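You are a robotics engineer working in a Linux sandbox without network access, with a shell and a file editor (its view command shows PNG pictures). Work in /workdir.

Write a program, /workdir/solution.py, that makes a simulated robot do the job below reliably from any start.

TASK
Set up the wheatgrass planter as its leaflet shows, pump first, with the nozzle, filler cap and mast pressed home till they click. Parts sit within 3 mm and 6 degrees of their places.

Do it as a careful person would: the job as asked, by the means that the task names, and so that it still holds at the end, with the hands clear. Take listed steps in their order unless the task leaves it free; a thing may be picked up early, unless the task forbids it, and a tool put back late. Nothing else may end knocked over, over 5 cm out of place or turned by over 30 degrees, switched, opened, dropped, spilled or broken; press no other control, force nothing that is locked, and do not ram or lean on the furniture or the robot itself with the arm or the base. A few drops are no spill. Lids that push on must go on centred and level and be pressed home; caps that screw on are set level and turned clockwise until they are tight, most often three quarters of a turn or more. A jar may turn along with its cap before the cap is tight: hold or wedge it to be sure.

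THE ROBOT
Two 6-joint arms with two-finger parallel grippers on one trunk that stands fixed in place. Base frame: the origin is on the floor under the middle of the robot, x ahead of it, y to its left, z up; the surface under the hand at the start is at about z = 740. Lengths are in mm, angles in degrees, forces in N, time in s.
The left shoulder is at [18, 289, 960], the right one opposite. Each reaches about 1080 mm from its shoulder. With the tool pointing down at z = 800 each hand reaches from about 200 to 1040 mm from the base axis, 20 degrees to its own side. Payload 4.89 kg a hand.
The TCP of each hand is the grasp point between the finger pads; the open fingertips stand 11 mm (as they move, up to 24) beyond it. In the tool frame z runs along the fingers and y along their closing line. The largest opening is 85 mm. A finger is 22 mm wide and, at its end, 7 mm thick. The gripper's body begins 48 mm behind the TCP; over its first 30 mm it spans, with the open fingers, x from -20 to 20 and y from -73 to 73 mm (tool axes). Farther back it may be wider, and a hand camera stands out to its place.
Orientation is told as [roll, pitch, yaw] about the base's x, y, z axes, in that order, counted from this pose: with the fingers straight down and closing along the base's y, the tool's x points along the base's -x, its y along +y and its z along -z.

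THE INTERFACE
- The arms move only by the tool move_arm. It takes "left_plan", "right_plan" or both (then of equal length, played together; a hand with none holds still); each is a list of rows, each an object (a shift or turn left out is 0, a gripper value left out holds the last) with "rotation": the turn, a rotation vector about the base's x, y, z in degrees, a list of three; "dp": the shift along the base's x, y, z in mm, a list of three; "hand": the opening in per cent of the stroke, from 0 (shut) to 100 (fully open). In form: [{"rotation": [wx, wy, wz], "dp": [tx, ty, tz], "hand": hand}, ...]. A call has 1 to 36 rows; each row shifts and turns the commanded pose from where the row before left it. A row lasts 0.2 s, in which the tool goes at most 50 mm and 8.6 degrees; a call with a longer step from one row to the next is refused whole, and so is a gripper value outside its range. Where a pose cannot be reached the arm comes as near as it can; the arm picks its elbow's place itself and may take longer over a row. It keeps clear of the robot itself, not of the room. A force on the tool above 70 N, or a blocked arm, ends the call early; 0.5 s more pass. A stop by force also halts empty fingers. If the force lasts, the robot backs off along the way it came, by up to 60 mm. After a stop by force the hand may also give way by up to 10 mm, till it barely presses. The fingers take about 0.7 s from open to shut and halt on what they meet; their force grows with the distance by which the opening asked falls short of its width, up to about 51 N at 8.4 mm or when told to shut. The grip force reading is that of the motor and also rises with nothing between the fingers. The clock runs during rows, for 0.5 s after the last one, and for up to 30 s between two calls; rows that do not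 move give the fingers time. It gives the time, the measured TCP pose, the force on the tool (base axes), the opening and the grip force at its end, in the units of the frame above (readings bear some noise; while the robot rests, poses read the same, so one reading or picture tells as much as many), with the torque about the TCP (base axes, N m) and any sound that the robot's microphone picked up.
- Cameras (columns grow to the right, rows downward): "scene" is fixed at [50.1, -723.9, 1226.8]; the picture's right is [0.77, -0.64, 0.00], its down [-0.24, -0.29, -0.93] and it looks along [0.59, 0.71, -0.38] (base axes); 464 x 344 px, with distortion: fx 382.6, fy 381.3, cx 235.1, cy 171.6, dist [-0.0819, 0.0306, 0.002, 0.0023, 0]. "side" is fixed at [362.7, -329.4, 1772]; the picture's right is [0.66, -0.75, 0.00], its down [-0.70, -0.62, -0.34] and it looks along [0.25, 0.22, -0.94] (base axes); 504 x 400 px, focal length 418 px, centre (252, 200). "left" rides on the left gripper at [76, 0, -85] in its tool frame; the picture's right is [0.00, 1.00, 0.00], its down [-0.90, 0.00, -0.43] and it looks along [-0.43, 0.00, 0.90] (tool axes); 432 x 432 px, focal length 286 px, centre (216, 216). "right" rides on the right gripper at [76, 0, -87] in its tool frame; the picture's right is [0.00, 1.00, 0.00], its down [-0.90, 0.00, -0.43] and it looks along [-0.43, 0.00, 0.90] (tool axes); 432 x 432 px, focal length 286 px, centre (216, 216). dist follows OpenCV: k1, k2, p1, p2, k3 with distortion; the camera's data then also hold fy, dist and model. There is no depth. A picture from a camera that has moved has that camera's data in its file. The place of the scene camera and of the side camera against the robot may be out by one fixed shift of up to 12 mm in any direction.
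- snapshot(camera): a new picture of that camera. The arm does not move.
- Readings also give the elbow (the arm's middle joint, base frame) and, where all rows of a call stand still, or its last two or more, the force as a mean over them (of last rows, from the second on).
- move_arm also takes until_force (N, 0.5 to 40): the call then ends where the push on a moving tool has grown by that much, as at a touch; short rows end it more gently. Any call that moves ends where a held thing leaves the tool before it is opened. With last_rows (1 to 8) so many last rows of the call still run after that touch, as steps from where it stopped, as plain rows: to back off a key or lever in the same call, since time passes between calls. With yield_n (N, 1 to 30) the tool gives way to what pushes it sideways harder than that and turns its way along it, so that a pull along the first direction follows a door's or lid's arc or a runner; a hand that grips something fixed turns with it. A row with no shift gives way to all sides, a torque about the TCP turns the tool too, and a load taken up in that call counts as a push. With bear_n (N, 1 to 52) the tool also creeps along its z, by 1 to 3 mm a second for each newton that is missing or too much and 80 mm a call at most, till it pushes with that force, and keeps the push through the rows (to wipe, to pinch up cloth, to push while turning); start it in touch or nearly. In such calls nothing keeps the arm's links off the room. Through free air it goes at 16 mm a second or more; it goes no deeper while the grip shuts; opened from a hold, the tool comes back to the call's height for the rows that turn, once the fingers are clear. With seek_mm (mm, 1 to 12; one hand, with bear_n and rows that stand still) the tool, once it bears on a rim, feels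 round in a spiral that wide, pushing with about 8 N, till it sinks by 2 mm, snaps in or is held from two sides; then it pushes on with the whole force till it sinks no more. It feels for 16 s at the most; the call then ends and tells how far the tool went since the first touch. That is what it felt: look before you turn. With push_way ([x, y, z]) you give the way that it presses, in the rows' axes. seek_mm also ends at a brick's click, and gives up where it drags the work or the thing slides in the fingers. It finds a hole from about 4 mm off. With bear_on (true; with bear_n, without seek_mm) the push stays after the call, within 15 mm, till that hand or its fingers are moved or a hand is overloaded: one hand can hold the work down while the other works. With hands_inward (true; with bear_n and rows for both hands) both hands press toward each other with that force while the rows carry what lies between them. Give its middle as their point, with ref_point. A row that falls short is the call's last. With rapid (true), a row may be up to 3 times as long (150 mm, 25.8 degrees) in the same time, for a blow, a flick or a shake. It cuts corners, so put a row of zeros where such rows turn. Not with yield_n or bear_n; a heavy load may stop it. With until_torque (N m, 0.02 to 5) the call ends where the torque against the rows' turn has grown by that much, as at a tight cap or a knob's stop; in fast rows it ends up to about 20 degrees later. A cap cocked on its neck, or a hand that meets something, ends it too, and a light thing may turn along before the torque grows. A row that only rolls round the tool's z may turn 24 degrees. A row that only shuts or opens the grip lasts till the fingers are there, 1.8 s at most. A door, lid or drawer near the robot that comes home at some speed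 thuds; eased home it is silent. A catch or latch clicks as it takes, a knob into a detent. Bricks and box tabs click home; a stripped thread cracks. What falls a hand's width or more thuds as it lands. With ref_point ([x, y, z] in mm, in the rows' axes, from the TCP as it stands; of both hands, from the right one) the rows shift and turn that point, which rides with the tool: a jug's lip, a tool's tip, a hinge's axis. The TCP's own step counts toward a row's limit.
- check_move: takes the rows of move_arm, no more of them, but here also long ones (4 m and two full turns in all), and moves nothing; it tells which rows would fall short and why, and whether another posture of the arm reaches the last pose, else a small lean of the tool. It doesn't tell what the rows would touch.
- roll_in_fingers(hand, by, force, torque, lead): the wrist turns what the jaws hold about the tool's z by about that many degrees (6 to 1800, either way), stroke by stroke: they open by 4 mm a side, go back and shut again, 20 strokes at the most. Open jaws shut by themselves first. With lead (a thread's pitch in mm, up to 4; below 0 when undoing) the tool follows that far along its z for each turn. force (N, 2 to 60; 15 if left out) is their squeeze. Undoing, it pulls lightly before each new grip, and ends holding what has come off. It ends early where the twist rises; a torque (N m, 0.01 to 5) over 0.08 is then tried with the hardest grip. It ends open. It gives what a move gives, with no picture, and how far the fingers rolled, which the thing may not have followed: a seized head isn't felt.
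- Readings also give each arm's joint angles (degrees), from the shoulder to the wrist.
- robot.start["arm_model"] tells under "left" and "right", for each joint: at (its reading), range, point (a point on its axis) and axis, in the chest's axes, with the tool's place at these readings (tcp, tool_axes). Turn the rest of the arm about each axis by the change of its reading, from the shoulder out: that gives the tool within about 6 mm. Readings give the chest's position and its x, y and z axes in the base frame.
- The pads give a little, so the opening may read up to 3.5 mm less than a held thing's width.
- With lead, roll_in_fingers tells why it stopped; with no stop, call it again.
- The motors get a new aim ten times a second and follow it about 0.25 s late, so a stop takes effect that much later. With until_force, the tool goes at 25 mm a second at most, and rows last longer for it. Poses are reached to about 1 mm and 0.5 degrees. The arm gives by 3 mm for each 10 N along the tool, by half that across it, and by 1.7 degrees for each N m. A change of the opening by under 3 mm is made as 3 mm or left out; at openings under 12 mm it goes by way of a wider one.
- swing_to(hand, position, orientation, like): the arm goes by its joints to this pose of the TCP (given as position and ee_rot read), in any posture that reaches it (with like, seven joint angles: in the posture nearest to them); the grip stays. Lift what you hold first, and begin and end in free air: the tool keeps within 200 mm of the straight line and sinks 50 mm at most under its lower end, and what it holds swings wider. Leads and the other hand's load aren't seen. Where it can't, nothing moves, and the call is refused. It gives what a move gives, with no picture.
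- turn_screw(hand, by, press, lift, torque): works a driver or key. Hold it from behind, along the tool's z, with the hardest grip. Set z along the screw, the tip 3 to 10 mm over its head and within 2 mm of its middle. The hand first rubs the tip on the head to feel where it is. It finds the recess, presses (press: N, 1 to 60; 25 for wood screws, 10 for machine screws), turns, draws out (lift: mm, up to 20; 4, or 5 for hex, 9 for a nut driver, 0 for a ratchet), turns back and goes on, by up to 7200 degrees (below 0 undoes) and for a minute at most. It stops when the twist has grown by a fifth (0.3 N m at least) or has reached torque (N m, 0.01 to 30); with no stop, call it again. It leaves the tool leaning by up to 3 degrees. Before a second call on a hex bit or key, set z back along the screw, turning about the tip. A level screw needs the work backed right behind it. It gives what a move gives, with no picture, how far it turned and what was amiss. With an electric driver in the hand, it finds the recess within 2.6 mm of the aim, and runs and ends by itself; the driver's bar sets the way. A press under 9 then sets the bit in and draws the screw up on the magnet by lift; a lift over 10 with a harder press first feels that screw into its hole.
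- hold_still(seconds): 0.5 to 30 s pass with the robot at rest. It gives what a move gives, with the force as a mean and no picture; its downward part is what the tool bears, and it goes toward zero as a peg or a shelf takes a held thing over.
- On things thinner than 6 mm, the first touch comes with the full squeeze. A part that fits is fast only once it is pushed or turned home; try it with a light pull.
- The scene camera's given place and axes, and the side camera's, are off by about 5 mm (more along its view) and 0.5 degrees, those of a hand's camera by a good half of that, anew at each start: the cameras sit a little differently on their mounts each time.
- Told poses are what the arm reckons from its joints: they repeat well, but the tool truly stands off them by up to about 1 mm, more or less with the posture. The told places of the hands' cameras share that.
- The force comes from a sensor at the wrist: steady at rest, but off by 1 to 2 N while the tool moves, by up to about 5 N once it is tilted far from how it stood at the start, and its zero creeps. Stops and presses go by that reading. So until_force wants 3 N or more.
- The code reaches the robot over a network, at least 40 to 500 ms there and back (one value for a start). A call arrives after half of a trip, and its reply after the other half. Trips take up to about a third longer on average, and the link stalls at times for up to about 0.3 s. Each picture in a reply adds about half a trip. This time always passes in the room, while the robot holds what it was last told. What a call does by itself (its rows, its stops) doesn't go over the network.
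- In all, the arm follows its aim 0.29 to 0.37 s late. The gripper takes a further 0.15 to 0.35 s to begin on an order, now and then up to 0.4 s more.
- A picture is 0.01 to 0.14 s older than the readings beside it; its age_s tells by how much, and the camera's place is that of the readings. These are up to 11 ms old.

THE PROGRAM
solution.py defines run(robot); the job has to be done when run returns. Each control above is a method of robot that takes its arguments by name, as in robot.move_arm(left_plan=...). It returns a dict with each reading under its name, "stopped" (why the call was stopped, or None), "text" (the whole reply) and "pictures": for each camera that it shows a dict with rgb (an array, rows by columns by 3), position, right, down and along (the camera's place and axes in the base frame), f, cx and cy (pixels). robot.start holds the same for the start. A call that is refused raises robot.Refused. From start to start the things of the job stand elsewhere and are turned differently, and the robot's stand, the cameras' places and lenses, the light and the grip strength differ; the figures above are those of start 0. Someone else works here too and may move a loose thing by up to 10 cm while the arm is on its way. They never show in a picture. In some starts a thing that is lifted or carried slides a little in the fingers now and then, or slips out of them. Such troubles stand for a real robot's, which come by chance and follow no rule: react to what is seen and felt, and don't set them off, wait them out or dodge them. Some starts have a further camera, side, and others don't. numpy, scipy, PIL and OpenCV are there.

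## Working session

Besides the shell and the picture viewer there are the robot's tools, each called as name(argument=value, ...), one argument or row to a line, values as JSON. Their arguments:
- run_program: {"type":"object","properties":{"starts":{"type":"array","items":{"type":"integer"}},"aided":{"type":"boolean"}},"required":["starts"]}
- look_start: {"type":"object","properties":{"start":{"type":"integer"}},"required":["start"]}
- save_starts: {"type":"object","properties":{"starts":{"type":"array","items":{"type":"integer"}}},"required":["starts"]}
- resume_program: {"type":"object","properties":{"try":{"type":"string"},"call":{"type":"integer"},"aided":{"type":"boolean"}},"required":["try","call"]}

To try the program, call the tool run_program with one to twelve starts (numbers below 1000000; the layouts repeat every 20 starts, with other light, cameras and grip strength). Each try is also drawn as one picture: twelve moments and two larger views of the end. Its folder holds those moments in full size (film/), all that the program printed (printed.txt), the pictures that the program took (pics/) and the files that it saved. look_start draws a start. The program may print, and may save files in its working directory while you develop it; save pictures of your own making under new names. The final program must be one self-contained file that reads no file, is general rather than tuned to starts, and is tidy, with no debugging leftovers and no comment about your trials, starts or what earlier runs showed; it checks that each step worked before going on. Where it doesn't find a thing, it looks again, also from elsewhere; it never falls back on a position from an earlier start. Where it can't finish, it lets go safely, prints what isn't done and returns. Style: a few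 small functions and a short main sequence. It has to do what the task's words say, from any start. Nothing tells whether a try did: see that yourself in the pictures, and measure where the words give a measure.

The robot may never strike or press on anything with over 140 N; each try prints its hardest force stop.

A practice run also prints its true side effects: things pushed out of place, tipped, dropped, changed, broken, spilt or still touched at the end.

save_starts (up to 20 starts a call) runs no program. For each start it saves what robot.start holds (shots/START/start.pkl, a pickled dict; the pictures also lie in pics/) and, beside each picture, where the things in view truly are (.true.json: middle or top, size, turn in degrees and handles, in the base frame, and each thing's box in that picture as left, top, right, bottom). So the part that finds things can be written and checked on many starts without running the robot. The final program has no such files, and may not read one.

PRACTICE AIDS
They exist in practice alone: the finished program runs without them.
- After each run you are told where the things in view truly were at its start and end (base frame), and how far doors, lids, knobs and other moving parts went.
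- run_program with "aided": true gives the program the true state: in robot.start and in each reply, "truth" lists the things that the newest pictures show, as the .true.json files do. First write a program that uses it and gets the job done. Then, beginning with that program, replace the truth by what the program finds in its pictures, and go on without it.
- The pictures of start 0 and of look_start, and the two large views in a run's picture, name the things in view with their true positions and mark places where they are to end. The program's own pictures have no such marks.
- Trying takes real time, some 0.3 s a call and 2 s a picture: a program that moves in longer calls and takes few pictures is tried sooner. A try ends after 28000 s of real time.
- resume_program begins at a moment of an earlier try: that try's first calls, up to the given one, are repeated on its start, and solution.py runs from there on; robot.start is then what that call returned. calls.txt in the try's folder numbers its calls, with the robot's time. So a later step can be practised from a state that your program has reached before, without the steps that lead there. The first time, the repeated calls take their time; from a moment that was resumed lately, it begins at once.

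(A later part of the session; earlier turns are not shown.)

```bash
cd /workdir && ls && cat build.sh && cat src/a_shapes.py
```

```text
__pycache__
build.sh
c1.py
c2.py
calls.py
cam.py
cand.pkl
cand.py
dev.py
ev.py
fitdev.py
hL.npy
lg.sh
lib0.py
m1.py
m2.py
m3.py
mkset.py
mont.py
pf.py
pics
proto.py
runs
set.pkl
shots
show_truth.py
solution.py
src
src_v1
src_v2
start0
t1.py
t10.py
t11.py
t2.py
t3.py
t4.py
t5.py
t6.py
t7.py
t8.py
t9.py
v
#!/bin/sh
# note(...) lines are development logging; the final build drops them
cd /workdir; if [ "$1" = final ]; then cat src/[a-y]_*.py | grep -v '^ *note(' > solution.py; else cat src/[a-z]_*.py > solution.py; fi; python3 -m py_compile solution.py && wc -l solution.py
"""Sets up the wheatgrass planter as its leaflet shows.

The hand cameras are calibrated on the deck. Every part is then found by its outline, taken,
checked in the fingers, set in its place by touch and checked once more. Lengths are in mm,
angles in degrees; poses are 4 x 4 matrices in the base frame.
"""
from contextlib import suppress
from dataclasses import dataclass, field

import cv2
import numpy as np
from scipy.optimize import least_squares
from scipy.spatial.transform import Rotation

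UP = np.array([0., 0., 1.])


class Trouble(Exception):
    """A step did not work."""


# ---------------------------------------------------------------- poses

def pose(position=(0, 0, 0), yaw=0., turn=(0, 0, 0)):
    """The pose at a position, turned by yaw and then by a rotation vector."""
    matrix = np.eye(4)
    rotation = Rotation.from_rotvec(turn, degrees=True) * Rotation.from_euler('z', yaw, degrees=True)
    matrix[:3, :3], matrix[:3, 3] = rotation.as_matrix(), position
    return matrix


def moved(at, shift=(0, 0, 0), turn=(0, 0, 0)):
    """A pose shifted and turned about its own origin, along the base's axes."""
    matrix = pose(turn=turn) @ at
    matrix[:3, 3] = at[:3, 3] + shift
    return matrix


def apply(at, points):
    return np.asarray(points) @ at[:3, :3].T + at[:3, 3]


def yaw_of(at):
    return np.degrees(np.arctan2(at[1, 0] - at[0, 1], at[0, 0] + at[1, 1]))


def tilt_of(at):
    return np.degrees(np.arccos(np.clip(at[2, 2], -1, 1)))


def angle_between(a, b):
    return np.degrees(np.arccos(np.clip(((a[:3, :3] * b[:3, :3]).sum() - 1) / 2, -1, 1)))


def wrap(angle, period=360):
    return (angle + period / 2) % period - period / 2


def apart(a, b):
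    """The level distance between two poses."""
    return np.linalg.norm(a[:2, 3] - b[:2, 3])


def close_to(a, b, distance, angle):
    return np.linalg.norm(a[:3, 3] - b[:3, 3]) < distance and angle_between(a, b) < angle


def unit(vectors):
    return vectors / np.maximum(np.linalg.norm(vectors, axis=-1, keepdims=True), 1e-9)


# ---------------------------------------------------------------- shapes
# A shape is a table of points on a thing's edges. Each row holds a point, the normals of the two
# faces that meet there and the thing's tone. A point lies on the outline seen by a camera if just
# one of its two faces looks at that camera.

# Colours are logarithms: brightness, red against green and yellow against blue. For each tone:
# the mix of these that falls at its outline, a clear fall, its usual hue, the spread of the hue,
# its range of brightness, and whether a gleam may turn the fall into a rise.
TONES = {
    'black': (-1, 0, 0, .25, 0, 0, .08, -9, -.1, 0),
    'glossy': (-1, 0, 0, .25, 0, 0, .08, -9, .1, 1),
    'metal': (-1, 0, 0, .25, 0, 0, .15, -9, 9, 1),
    'white': (1, 0, 0, .18, 0, 0, .08, -.25, 9, 0),
    'clear': (.12, -1, -1, .06, -.06, -.045, .05, -.7, 9, 0),
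    'milky': (1, .67, .33, .22, -.15, -.09, .1, -.7, 9, 0),
    'brown': (-.2, 1, 1, .2, .17, .21, .06, -9, .3, 0),
    'warm': (0, 1, 1, .16, .2, .25, .1, -9, 9, 0),
    'red': (0, 1, .5, .4, .95, .58, .12, -9, 9, 0),
    'yellow': (.1, 0, 1, .25, .14, 1.05, .12, -9, 9, 0),
    'blue': (0, -.5, -1, .3, -.42, -.74, .1, -9, 9, 0),
    'teal': (0, -1, -.5, .3, -.77, -.4, .12, -9, 9, 0),
}
TONE_TABLE = np.array(list(TONES.values()), np.float32)


def edge_rows(points, first, second, tone):
    points, first, second = np.broadcast_arrays(points, first, second)
    index = np.full((len(points), 1), list(TONES).index(tone))
    return np.hstack([points, unit(first), unit(second), index])


def lathe(profile, tone, walls=(), at=(0, 0), hole=False, count=28):
    """A convex round body (or a round hole) from (radius, height) pairs listed from below.

    walls numbers the stretches of the profile that are true surfaces.
    """
    def ring(radius, height, shift=0.):
        angle = (np.arange(count) + shift) * 2 * np.pi / count
        return np.stack([radius * np.cos(angle), radius * np.sin(angle), np.full(count, height)], 1)

    steps = np.diff(np.array(profile, float), axis=0)
    faces = [(0, -1)] + [(-dz if hole else dz, -dr) for dr, dz in steps] + [(0, 1)]
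    rows = [edge_rows(ring(*corner), ring(*faces[i]), ring(*faces[i + 1]), tone)
            for i, corner in enumerate(profile)]
    for i in walls:
        count_along = max(1, int(steps[i, 1] / 6))
        for share in (np.arange(count_along) + .5) / count_along:
            rows.append(edge_rows(ring(*(profile[i] + share * steps[i])), ring(*faces[i + 1], -.5),
                                  ring(*faces[i + 1], .5), tone))
    rows = np.vstack(rows)
    rows[:, :2] += at
    return rows


def block(size, heights, tone, at=(0, 0), flat=False, corner=2.):
    """A box between two heights; a flat one is just its top face, seen against anything."""
    half = np.array([size[0], size[1], heights[1] - heights[0]]) / 2
    middle, axes, rows = np.array([*at, np.mean(heights)]), np.eye(3), []
    for along, a, b in ((0, 1, 2), (1, 0, 2), (2, 0, 1))[:2 if flat else 3]:
        reach = max(half[along] - corner, 0)
        offsets = np.linspace(-reach, reach, int(np.clip(reach / 2, 1, 20)) + 1)[:, None] * axes[along]
        for first in (axes[a], -axes[a]):
            for second in (axes[b], -axes[b])[:1 if flat else 2]:
                normals = (UP + first / 5, first / 5 - UP) if flat else (first, second)
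                rows.append(edge_rows(middle + (first + second) * half + offsets, *normals, tone))
    return np.vstack(rows)


def placed(shape, at):
    turn = at[:3, :3].T
    return np.hstack([apply(at, shape[:, :3]), shape[:, 3:6] @ turn, shape[:, 6:9] @ turn, shape[:, 9:]])


# ---------------------------------------------------------------- the kit
# The planter's frame: x to its back, y to its left, z up from the table under the tank's middle.
# A part's frame is parallel to that, with the origin under the part.

POT_HOLES = [(14, -96), (14, -32), (14, 32), (14, 96)]
CAP_HOLE, FLOAT_HOLE, CRADLE, SOCKET, HANDLE = (-32, 64), (-32, -64), (-24, 0), (69, 0), (-32, 0)

BOSS = block((26, 36), (0, 70), 'white', SOCKET, flat=True)
RIM = np.vstack([block((112, 280), (0, 70), 'white', flat=True, corner=4), BOSS[BOSS[:, 0] > 60],
                 block((15, 25.4), (0, 67.7), 'black', SOCKET, flat=True)])
DECK = np.vstack([block((102, 270), (0, 8), 'teal', corner=4),
                  lathe([(10.5, 0), (10.5, 8)], 'teal', at=CAP_HOLE, hole=True, count=20),
                  lathe([(8.6, 0), (8.6, 8)], 'teal', at=FLOAT_HOLE, hole=True, count=20),
                  *[lathe([(17.5, 0), (17.5, 8)], 'teal', at=at, hole=True) for at in POT_HOLES]])
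SLEEVE = block((20.5, 28.7), (0, 21.5), 'white')
HOOD = np.vstack([block((43.6, 219.2), (1, 16), 'white', (-55.2, 0), corner=9), SLEEVE[SLEEVE[:, 0] > -8],
                  block((10.3, 18.4), (0, 21.4), 'black', flat=True)])
PUMP = block((25.1, 35.7), (0, 25.8), 'glossy')
NOZZLE = lathe([(9, 0), (10.75, 13), (10.75, 18.5), (8.6, 21.5)], 'blue', walls=[1])
POT = lathe([(13.1, 0), (22.8, 30), (22.8, 33.3), (17, 43.2)], 'black')
POD = lathe([(9.4, 0), (12.6, 47.8)], 'brown', walls=[0])
DOME_PROFILE = [(20.4, 0), (21, 24.2), (15.2, 31), (8, 34)]
DOME = lathe(DOME_PROFILE, 'clear', walls=[0, 1])
FLOAT_HEAD = lathe([(11.15, 38.7), (11.15, 52.6)], 'red', walls=[0])
CAP_HEAD = lathe([(13.8, 7.9), (13.8, 21.3)], 'yellow', walls=[0])
TENON = block((10, 18), (142.4, 162.2), 'black')


def between_heights(shape, low, high):
    return shape[(shape[:, 2] >= low) & (shape[:, 2] <= high)]


@dataclass
class Kind:
    """How a part looks and how it is handled."""
    shape: np.ndarray
    spots: list             # points in it, each with the tone there
    height: float
    width: float = 0        # between the fingers
    grip: tuple = (0, 0, 0)  # where the fingertips go
    squeeze: float = 3      # by how much the opening asked falls short of the width
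    entry: float = 0        # how far over its seat it first can touch
    clicks: bool = False
    period: int = 0         # it looks the same after this turn; 0 if it is round
    step: float = 4         # the grid on which it is searched for


KINDS = {
    'tank': Kind(RIM, [((*SOCKET, 68), 'black')], 70, period=360, step=7),
    'deck': Kind(DECK, [((0, 0, 8), 'teal'), ((0, 125, 8), 'teal'), ((0, -125, 8), 'teal')],
                 30, 44, (*HANDLE, 12), 10, 8, period=360, step=8),
    'mast': Kind(np.vstack([TENON, block((48, 48), (0, 6), 'black', corner=6)]), [((0, 0, 157), 'black')],
                 162, 24, (0, 0, 105), 9, 44, clicks=True, period=180),
    'hood': Kind(HOOD, [((0, 0, 19), 'black'), ((-55, 60, 16), 'white'), ((-55, -60, 16), 'white')],
                 21, 29, (0, 0, 3), 9, 20, period=360, step=6),
    'pot': Kind(POT, [((0, 0, 30), 'black')], 43, 34.6, (0, 0, 35), 3, 30),
    'pod': Kind(POD, [((0, 0, 24), 'brown')], 49, 25, (0, 0, 39), 2.5, 40),
    'dome': Kind(DOME, [((0, 0, 18), 'clear')], 34, 41.4, (0, 0, 10), 3, 10),
    'float': Kind(FLOAT_HEAD, [((0, 0, 46), 'red')], 54, 22.4, (0, 0, 41), 4, 38),
    'cap': Kind(CAP_HEAD, [((0, 0, 15), 'yellow')], 23, 28.5, (0, 0, 11), 9, 8, clicks=True),
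    'nozzle': Kind(NOZZLE, [((0, 0, 14), 'blue')], 22, 21.4, (0, 0, 7), 9, 10, clicks=True),
    'pump': Kind(PUMP, [((0, 0, 13), 'black')], 38, 36, (0, 0, 12), 6, 6, period=180),
}

# What shows of a part in its seat, where that is not its whole shape.
SEATED = {
    'pump': block((25.1, 35.7), (0, 25.8), 'glossy', flat=True),
    'pot': lathe([(22.8, 30), (22.8, 33.3), (17, 43.2)], 'black'),
    'pod': lathe([(12.3, 46), (12.3, 47.8)], 'warm'),
    'dome': lathe(DOME_PROFILE, 'milky', walls=[0, 1]),
    'mast': TENON,
}

# For a part that has fallen over: the tilts at which it rests, the height at which it is taken
# and its shape as seen from the side.
FALLEN = {
    'pump': ((90,), 13, np.vstack([PUMP, between_heights(lathe([(4, 25), (4, 38)], 'glossy', [0]), 26, 38)])),
    'nozzle': ((84, 180), 14, np.vstack([NOZZLE, between_heights(lathe([(9, 0), (9, 12)], 'blue', [0]), 1, 11)])),
    'pot': ((72, 180), 31, np.vstack([POT, between_heights(lathe([(13.1, 0), (16.5, 30)], 'black', [0]), 1, 29),
                                      between_heights(lathe([(17.2, 34), (17.2, 43)], 'black', [0]), 35, 42)])),
    'pod': ((86, 180), 30, POD),
    'dome': ((90, 180), 16, DOME),
    'float': ((85, 180), 43, np.vstack([FLOAT_HEAD, between_heights(lathe([(8, 0), (8, 38)], 'white', [0]), 0, 37)])),
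    'cap': ((64, 90, 180), 14, np.vstack([CAP_HEAD, between_heights(lathe([(10, 0), (10, 8)], 'yellow', [0]), 0, 7)])),
    'mast': ((90,), 105, np.vstack([between_heights(TENON, 143, 163), block((14, 24), (0, 142.4), 'metal')])),
}

# The leaflet's steps: each part and its seat in the planter's frame.
STEPS = [('pump', (*CRADLE, 5)), ('nozzle', (*CRADLE, 33)), ('deck', (0, 0, 62)),
         *[(name, (*hole, height)) for name, height in (('pot', 40), ('pod', 43), ('dome', 73)) for hole in POT_HOLES],
         ('float', (*FLOAT_HOLE, 32)), ('cap', (*CAP_HOLE, 62)), ('mast', (*SOCKET, 27.5)), ('hood', (*SOCKET, 170))]


@dataclass(eq=False)
class Part:
    name: str
    at: np.ndarray
    views: list = field(default_factory=list)   # the pictures in which it was found again

    @property
    def kind(self):
        return KINDS[self.name]

    @property
    def upright(self):
        return tilt_of(self.at) < 30

    @property
    def shape(self):
        return FALLEN[self.name][2] if 30 < tilt_of(self.at) < 150 and self.name in FALLEN else self.kind.shape

    def under(self, frame):
        """The part, with its pose taken as one within a frame."""
        return Part(self.name, frame @ self.at)

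    def points(self):
        x, y, _ = self.kind.grip
        return apply(self.at, np.vstack([self.shape[:, :3], (x, y, 0), (x, y, self.kind.height)]))


def resting(name, turn):
    """The pose of a part that is turned by a rotation vector and rests on the plane z = 0."""
    part = Part(name, pose(turn=turn))
    return moved(part.at, -apply(part.at, part.kind.spots[0][0]) * (1, 1, 0) - UP * part.points()[:, 2].min()
                 if not part.upright else (0, 0, 0))


def fingertip(opening):
    """How far the fingertips stand beyond the TCP."""
    return np.sqrt(57 ** 2 - (opening / 2 - 6) ** 2) - 32.8


def hand_boxes(opening):
    """The hand as boxes (least and greatest x, y, z) in the frame of its pose, z pointing up."""
    gap, tip = opening / 2, -fingertip(opening)
    sides = [(-11, 11, gap, gap + 14, tip, tip + 50), (-19, 19, gap + 2, gap + 24, tip + 40, 50),
             (-19, 19, gap + 2, min(gap + 44, 75), tip + 48, 60)]
    mirrored = [(x0, x1, -y1, -y0, z0, z1) for x0, x1, y0, y1, z0, z1 in sides]
    return np.array(sides + mirrored + [(-20, 20, -73, 73, 48, 80), (-100, 0, -25, 25, 68, 120),
                                        (-45, 45, -45, 45, 78, 250)])


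def corners(box):
    return np.array([(x, y, z) for x in box[:2] for y in box[2:4] for z in box[4:]])
```

```bash
cd /workdir && cat src/b_vision.py src/c_arm.py
```

```text
# ---------------------------------------------------------------- seeing

def balanced(rgb):
    """A picture's colours, in which the grey of the table is about zero."""
    image = cv2.GaussianBlur(rgb.astype(np.float32) + 1, (0, 0), .6)
    pixels = cv2.blur(image, (5, 5))[::4, ::4].reshape(-1, 3)
    pixels = pixels[(pixels.min(1) > 45) & (pixels.max(1) < 245)]
    casts, cast = np.log(pixels / pixels[:, 1:2]), np.zeros(3)
    for width in (.3, .15, .08, .05):
        distance = np.abs(casts - cast).max(1)
        grey = distance <= max(width, np.percentile(distance, 5))
        cast = np.median(casts[grey], 0)
    channels = np.log(.1 + .9 * image / np.exp(cast) / np.median(pixels[grey, 1]))
    return (channels @ np.array([(1 / 3, 1, .5), (1 / 3, -1, .5), (1 / 3, 0, -1)])).astype(np.float32)


class View:
    """A picture of a hand's camera, with the pose of the hand at that time."""

    def __init__(self, picture, hand, opening, mount):
        self.hand, self.opening = hand, opening
        self.focal, self.centre = picture['f'], np.array([picture['cx'], picture['cy']])
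        self.told = pose(picture['position'])
        axes = np.stack([picture[axis] for axis in ('right', 'down', 'along')], 1)
        self.told[:3, :3] = Rotation.from_matrix(axes).as_matrix()
        self.image = balanced(picture['rgb'])
        self.detail = self.image - cv2.GaussianBlur(self.image, (0, 0), 4)     # without soft shadows
        self.size = np.array(self.image.shape[1::-1])
        self.remount(mount)

    def mounted(self, mount):
        return self.told @ pose(mount[:3], turn=mount[3:])

    def remount(self, mount):
        """Corrects the camera's pose by the error of its mount and masks the fingers."""
        self.camera = self.mounted(mount)
        self.free = np.zeros(self.image.shape[:2], np.uint8)
        self.free[2:-2, 2:-2] = 1
        for box in hand_boxes(self.opening)[:7]:
            self.hide(apply(self.hand, corners(box)))

    def hide(self, points):
        hull = cv2.convexHull(self.project(points).round().astype(np.int32))
        cv2.fillConvexPoly(self.free, hull, 0)
        cv2.polylines(self.free, [hull], True, 0, 5)

    def project(self, points, camera=None):
        camera = self.camera if camera is None else camera
        local = (points - camera[:3, 3]) @ camera[:3, :3]
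        return self.centre + self.focal * local[..., :2] / np.maximum(local[..., 2:], 15)

    def sees(self, pixels):
        return sample(self.free, pixels) > 0


def sample(image, pixels):
    """An image's values at pixels; zero outside it."""
    count = pixels[..., 0].size
    grid = np.zeros((count // 500 + 1, 500, 2), np.float32)
    grid.reshape(-1, 2)[:count] = pixels.reshape(-1, 2) - .5
    values = cv2.remap(image, grid, None, cv2.INTER_LINEAR)
    return values.reshape(-1, *image.shape[2:])[:count].reshape(pixels.shape[:-1] + image.shape[2:])


def likeness(colours, tones):
    """How well colours match tones (rows of TONE_TABLE), from 0 to 1. Glare may make a hue pale."""
    hue, usual = colours[..., 1:], tones[..., 4:6]
    depth = np.clip((hue * usual).sum(-1) / ((usual ** 2).sum(-1) + 1e-9), .3, 1.5)
    distance = np.linalg.norm(hue - depth[..., None] * usual, axis=-1) / tones[..., 6]
    return np.clip(3 - 2 * distance, 0, 1) * (colours[..., 0] >= tones[..., 7]) * (colours[..., 0] <= tones[..., 8])


def outline(shape, shifts, view):
    """For a shape at many shifts: which shift, point, outward normal and tone of outline points."""
    rays = shifts - view.camera[:3, 3]
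    first, second = ((shape[:, :3] * normal).sum(1) + rays @ normal.T
                     for normal in (shape[:, 3:6], shape[:, 6:9]))
    which, row = np.nonzero(first * second < 0)
    normals = unit(np.abs(second[which, row, None]) * shape[row, 3:6]
                   + np.abs(first[which, row, None]) * shape[row, 6:9])
    return which, shape[row, :3] + shifts[which], normals, TONE_TABLE[shape[row, 9].astype(int)]


def falls(image, inner, outer, tones):
    """The fall of each tone between two pixels, as a share of a clear one."""
    fall = ((sample(image, inner) - sample(image, outer)) * tones[..., :3]).sum(-1) / tones[..., 3]
    return np.where(tones[..., 9] > 0, np.abs(fall), fall)


def scores(shape, shifts, views, margin, strict=False):
    """The share of a shape's outline that the views show, for each shift.

    A strict score counts only edges that are sharp and run along the outline.
    """
    shown, seen = np.zeros((2, len(shifts)))
    for view in views:
        which, points, normals, tones = outline(shape, shifts, view)
        inner, outer = view.project(points - margin * normals), view.project(points + margin * normals)
        if strict:
            middle, along = (inner + outer) / 2, (outer - inner)[:, ::-1] * (.5, -.5)
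            fall = 5 * falls(view.detail, inner, outer, tones)
            fall -= 7 * np.abs(falls(view.detail, middle + along, middle - along, tones))
        else:
            fall = falls(view.image, inner, outer, tones)
        fits = likeness(sample(view.image, view.project(points - 2.5 * normals) if strict else inner), tones)
        weight = (view.sees(inner) & view.sees(outer)) * unit(view.camera[:3, 3] - points)[:, 2] ** 3
        weight /= np.bincount(which)[which]
        shown += np.bincount(which, weight * fits * np.clip(fall, 0, 1), len(shifts))
        seen += np.bincount(which, weight, len(shifts))
    return shown / np.maximum(seen, min(.15 * len(views), .6))


def score(shape, at, views):
    return scores(placed(shape, at), np.zeros((1, 3)), views, 1.3, strict=True)[0]


def edges(shape, view, reach):
    """Outline points with the pixels of the edges found near them, and their normals in the picture."""
    _, points, normals, tones = outline(shape, np.zeros((1, 3)), view)
    pixels, normals = view.project(points), unit(normals @ view.camera[:3, :2])
    widths = np.maximum(reach * view.focal / np.linalg.norm(points - view.camera[:3, 3], axis=1), 2)
    keep = view.sees(pixels + normals * widths[:, None]) & view.sees(pixels - normals * widths[:, None])
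    points, pixels, normals, tones, widths = (a[keep] for a in (points, pixels, normals, tones, widths))
    if not len(points):
        return points, pixels, normals
    steps = np.arange(-widths.max() - .25, widths.max() + .5, .25)
    inner, outer = (pixels[:, None] + (steps[:, None] + shift) * normals[:, None] for shift in (-.75, .75))
    fall = falls(view.detail, inner, outer, tones[:, None])
    peaks = (fall >= np.roll(fall, 1, 1)) & (fall >= np.roll(fall, -1, 1)) & (np.abs(steps) < widths[:, None])
    merit = fall * peaks * (1 - .5 * (steps / widths[:, None]) ** 2)
    found = merit.max(1) > .15
    return points[found], (pixels + steps[merit.argmax(1), None] * normals)[found], normals[found]


def robust(misses, start):
    return least_squares(misses, start, loss='cauchy', f_scale=.6, max_nfev=25).x


LEVEL = np.eye(6)[[0, 1, 5]] * 10
LOOSE = np.eye(6) * 10


def fit(shape, at, views, freedom=LEVEL, reaches=(4, 2, 1.2)):
    """The pose at which a shape's outline lies on the pictures' edges.

    Each row of freedom is a shift and a turn of the size that the pose may be out by.
    """
    def changed(amounts):
        change = amounts @ freedom
        return moved(at, change[:3], change[3:])

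    amounts = np.zeros(len(freedom))
    for reach in reaches:
        now = changed(amounts)
        found = [(view, *edges(placed(shape, now), view, reach)) for view in views]

        def misses(trial):
            change = changed(trial) @ np.linalg.inv(now)
            return np.concatenate([((view.project(apply(change, points)) - pixels) * normals).sum(1) / reach
                                   for view, points, pixels, normals in found] + [trial / 2])
        amounts = robust(misses, amounts)
    return changed(amounts)


def shows(views, points, tone):
    """The share of the views in which points have a tone."""
    votes, seen = 0, 0
    for view in views:
        pixels = view.project(points)
        weight = view.sees(pixels) * unit(view.camera[:3, 3] - points)[..., 2] ** 3
        votes, seen = votes + weight * likeness(sample(view.image, pixels), np.array(TONES[tone])), seen + weight
    return votes / np.maximum(seen, .1)


def stances(name, height, fallen=False):
    """The ways in which a part may rest at a height, turned finely enough for a search."""
    kind = KINDS[name]
    turns = [(0, 0, 0)]
    if fallen and name in FALLEN:
        turns += [tilt * axis for tilt in FALLEN[name][0] for axis in np.eye(3)[0 if kind.period else 1:2]]
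    poses = []
    for turn in turns:
        part = Part(name, moved(resting(name, turn), UP * height))
        period = kind.period if np.linalg.norm(turn) % 180 == 0 else 360
        step = min(np.degrees(1.5 * kind.step / np.abs(part.points()[:, :2]).max()), 22.5)
        poses += [pose(yaw=yaw) @ part.at for yaw in np.arange(0, max(period, 1), step)]
    return poses


def search(name, bases, area, views, count=1, taken=lambda points: np.zeros(len(points), bool)):
    """The best scores and poses of a part: one of the base poses, shifted within an area."""
    kind = KINDS[name]
    grid = np.meshgrid(np.arange(*area[:2], kind.step), np.arange(*area[2:], kind.step), [0.])
    grid, hits, sifted = np.stack(grid, -1).reshape(-1, 3), [], {}
    grid = grid[~taken(grid)]
    for base in bases:
        shifts, key = grid, ()
        for point, tone in kind.spots:
            key += tuple(apply(base, point).round())
            if key not in sifted:
                sifted[key] = shifts[shows(views, shifts + apply(base, point), tone) > .3]
            shifts = sifted[key]
        shape = placed(Part(name, base).shape, base)
        for rows in (shape[::max(1, len(shape) // 40)], shape):
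            rating = scores(rows, shifts, views, kind.step * .85)
            best = np.argsort(-rating)[:max(15, 200 * count // len(bases))]
            shifts, rating = shifts[best], rating[best]
        hits += [(value, moved(base, shift)) for value, shift in zip(rating, shifts)]
    fitted = []
    for tilt in {round(tilt_of(at)) for _, at in hits}:
        for _, at in distinct([hit for hit in hits if round(tilt_of(hit[1])) == tilt], count + 3, 6, 35):
            shape = Part(name, at).shape
            at = fit(shape, at, views, LEVEL[:3 if kind.period or tilt % 180 else 2], (kind.step * 1.2, 2.5, 1.5))
            fitted.append((score(shape, at, views) - (.05 if tilt else 0), at))
    return distinct(fitted, count, 20, 360)


def distinct(hits, count, distance, angle):
    """The best scores and poses that differ from each other by a distance or an angle."""
    picked = []
    for value, at in sorted(hits, key=lambda hit: -hit[0]):
        if all(apart(at, other) > distance or angle_between(at, other) > angle for _, other in picked):
            picked.append((value, at))
        if len(picked) == count:
            break
    return picked


def around(at, reach):
    return at[0, 3] - reach, at[0, 3] + reach, at[1, 3] - reach, at[1, 3] + reach


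def cluttered(views, points):
    """Which points of the table's plane no view shows as bare table."""
    bare, seen = np.zeros((2, len(points)))
    for view in views:
        shade = cv2.GaussianBlur(view.image[..., 0], (0, 0), 1)
        sharp = np.hypot(cv2.Sobel(shade, -1, 1, 0), cv2.Sobel(shade, -1, 0, 1)) > .37
        busy = sharp & (view.free > 0)
        busy = cv2.morphologyEx(busy.astype(np.uint8), cv2.MORPH_CLOSE, np.ones((13, 13), np.uint8))
        pixels = view.project(points)
        weight = view.sees(pixels) * unit(view.camera[:3, 3] - points)[:, 2] ** 3
        bare, seen = bare + weight * (sample(busy, pixels) == 0), seen + weight
    return (seen > 0) & (bare < .25 * seen)


def calibrate(views, deck, rise):
    """The error of a camera's mount and the deck's pose that make all views of the deck agree.

    rise is how far the deck's height may be out.
    """
    def deck_at(values):
        return moved(deck, values[6:9] * (1, 1, rise / 10), (0, 0, values[9]))

    values = np.zeros(10)
    for reach in (14, 10, 7, 4, 2.5, 1.5, 1.5):
        now = deck_at(values)
        found = [(view, *edges(placed(KINDS['deck'].shape, now), view, reach)) for view in views]

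        def misses(trial):
            change = deck_at(trial) @ np.linalg.inv(now)
            return np.concatenate(
                [((view.project(apply(change, points), view.mounted(trial[:6])) - pixels) * normals).sum(1) / reach
                 for view, points, pixels, normals in found] + [trial[:3] / 20, trial[3:6] / 2, trial[8:9] / 10])
        values = robust(misses, values)
        for view in views:
            view.remount(values[:6])
    return values[:6], deck_at(values)


# ---------------------------------------------------------------- the arms

class Dropped(Trouble):
    """The part has left the fingers."""


def rows_along(path):
    return [{'dp': (b[:3, 3] - a[:3, 3]).tolist(),
             'rotation': Rotation.from_matrix(b[:3, :3] @ a[:3, :3].T).as_rotvec(degrees=True).tolist()}
            for a, b in zip(path, path[1:])]


class Arm:
    """One arm with its hand and camera. The hand's pose has z up and its camera towards -x."""
    STRETCH = 808

    def __init__(self, robot, side):
        self.robot, self.side = robot, side
        self.sign = 1 if side == 'left' else -1
        self.base = np.add(robot.start['chest position'], robot.start['arm_model'][side]['point'][0])
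        self.mount = np.zeros(6)
        self.load = None        # the part in the fingers, with its pose in the hand's frame
        self.clicked = False
        self.read(robot.start)
        self.aim = self.at

    def read(self, reply):
        self.at = pose(reply[self.side + '_position'])
        self.at[:3, :3] = Rotation.from_euler('xyz', reply[self.side + '_ee_rot'], degrees=True).as_matrix()
        self.opening, self.force = reply[self.side + '_grip_width'], reply[self.side + '_ft_force'][2]
        self.gripping = reply[self.side + '_finger_force'] > 3
        self.clicked |= any(sound in str(reply.get('heard')) for sound in ('snap', 'click'))

    def look(self):
        picture = self.robot.snapshot(camera=self.side)['pictures'][self.side]
        return View(picture, self.at, self.opening, self.mount)

    def wrist(self, at):
        """The wrist's bearing from the shoulder, the arm's stretch and the wrist's height over the hand."""
        offset = at[:3, 3] + 242 * at[:3, 2] - self.base
        level = max(np.hypot(*offset[:2]), 140)
        bearing = np.arctan2(offset[1], offset[0]) + self.sign * np.arcsin(133 / level)
        lean = np.arctan2(at[0, 2] * np.cos(bearing) + at[1, 2] * np.sin(bearing), at[2, 2])
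        out, up = np.sqrt(level ** 2 - 133 ** 2) - 100 * np.cos(lean), offset[2] + 100 * np.sin(lean)
        return np.degrees(bearing), np.hypot(out, up), min(up, offset[2]) + self.base[2] - at[2, 3]

    def winding(self, at):
        """The hand's yaw as the last joint reaches it."""
        bearing = self.wrist(at)[0]
        return bearing + wrap(yaw_of(at) - bearing)

    def reaches(self, at):
        bearing, stretch, height = self.wrist(at)
        return stretch < self.STRETCH and height > 130 and abs(wrap(yaw_of(at) - bearing)) < 165

    def confirms(self, at):
        """Whether the robot, too, finds a pose with a leaning hand within reach."""
        if tilt_of(at) < 10:
            return True
        path = self.between(self.aim, self.drawn_in(moved(at, UP * 120)), np.linspace(0, 1, 8)) + [at]
        return 'every row is in reach' in self.robot.check_move(**{self.side + '_plan': rows_along(path)})['text']

    def drawn_in(self, at):
        """The pose, brought towards the shoulder as far as it is beyond reach."""
        while self.wrist(at)[1] > self.STRETCH:
            at = moved(at, unit((self.base - at[:3, 3]) * (1, 1, 0)) * 3)
        return at

    def between(self, start, goal, shares):
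        """Poses on the way from one to another, turning the way that the last joint allows."""
        ends = np.array([[*at[:3, 3], self.winding(at),
                          *Rotation.from_matrix((at @ pose(yaw=-yaw_of(at)))[:3, :3]).as_rotvec(degrees=True)]
                         for at in (start, goal)])
        return [pose(values[:3], values[3], values[4:]) for values in ends[0] + np.outer(shares, ends[1] - ends[0])]

    def rows(self, *goals):
        """Rows that lead through the goals, easing into and out of each stretch."""
        path = [self.aim]
        for goal in goals:
            start = path[-1]
            turn = abs(self.winding(goal) - self.winding(start)) + 70 * np.linalg.norm(goal[:3, 2] - start[:3, 2])
            count = int(1.5 * max(np.linalg.norm(goal[:3, 3] - start[:3, 3]) / 45, turn / 8)) + 1
            shares = np.arange(1, count + 1) / count
            path += self.between(start, goal, shares ** 2 * (3 - 2 * shares))
        return rows_along(path)

    def play(self, rows, **options):
        """Plays rows; tells whether they were cut short."""
        for first in range(0, len(rows), 36):
            reply = self.robot.move_arm(**{self.side + '_plan': rows[first:first + 36]}, **options)
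            self.read(reply)
            for row in rows[first:first + 36]:
                self.aim = moved(self.aim, row.get('dp', (0, 0, 0)), row.get('rotation', (0, 0, 0)))
            short = bool(reply['stopped']) or not close_to(self.aim, self.at, 4, 3)
            if short or 'bear_n' in options:
                self.aim = moved(self.at, -UP * .3 * max(self.force, 0))    # the arm gives under a load
            if self.load and ('left the tool' in str(reply['stopped']) or not self.gripping):
                raise Dropped(f'the {self.load.name} slipped out of the fingers')
            if short:
                return True
        return False

    def move(self, *goals, opening=None):
        rows = self.rows(*goals)
        if opening is not None:
            rows[0]['hand'] = min(opening / .85, 100)
        if self.play(rows) and close_to(self.at, goals[-1], 25, 10):
            self.play(self.rows(goals[-1]))
        if not close_to(self.at, goals[-1], 5, 4):
            raise Trouble(f'the {self.side} arm did not get where it was sent')

    def rise(self, height):
        if height > self.at[2, 3]:
            self.move(self.drawn_in(moved(self.aim, UP * (height - self.aim[2, 3]))))

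    def lower(self, depth, force=5):
        """Goes down by a depth at most, and tells whether it touched something on the way."""
        count = int(depth / 4) + 1
        return self.play([{'dp': [0, 0, -depth / count]}] * count, until_force=force)

    def press(self, force, **options):
        self.play([{}] * 10, bear_n=force, push_way=[0, 0, -1], **options)
        self.play(self.rows(self.at))

    def open_to(self, opening):
        self.load = None
        self.play([{'hand': min(opening / .85, 100)}])
```

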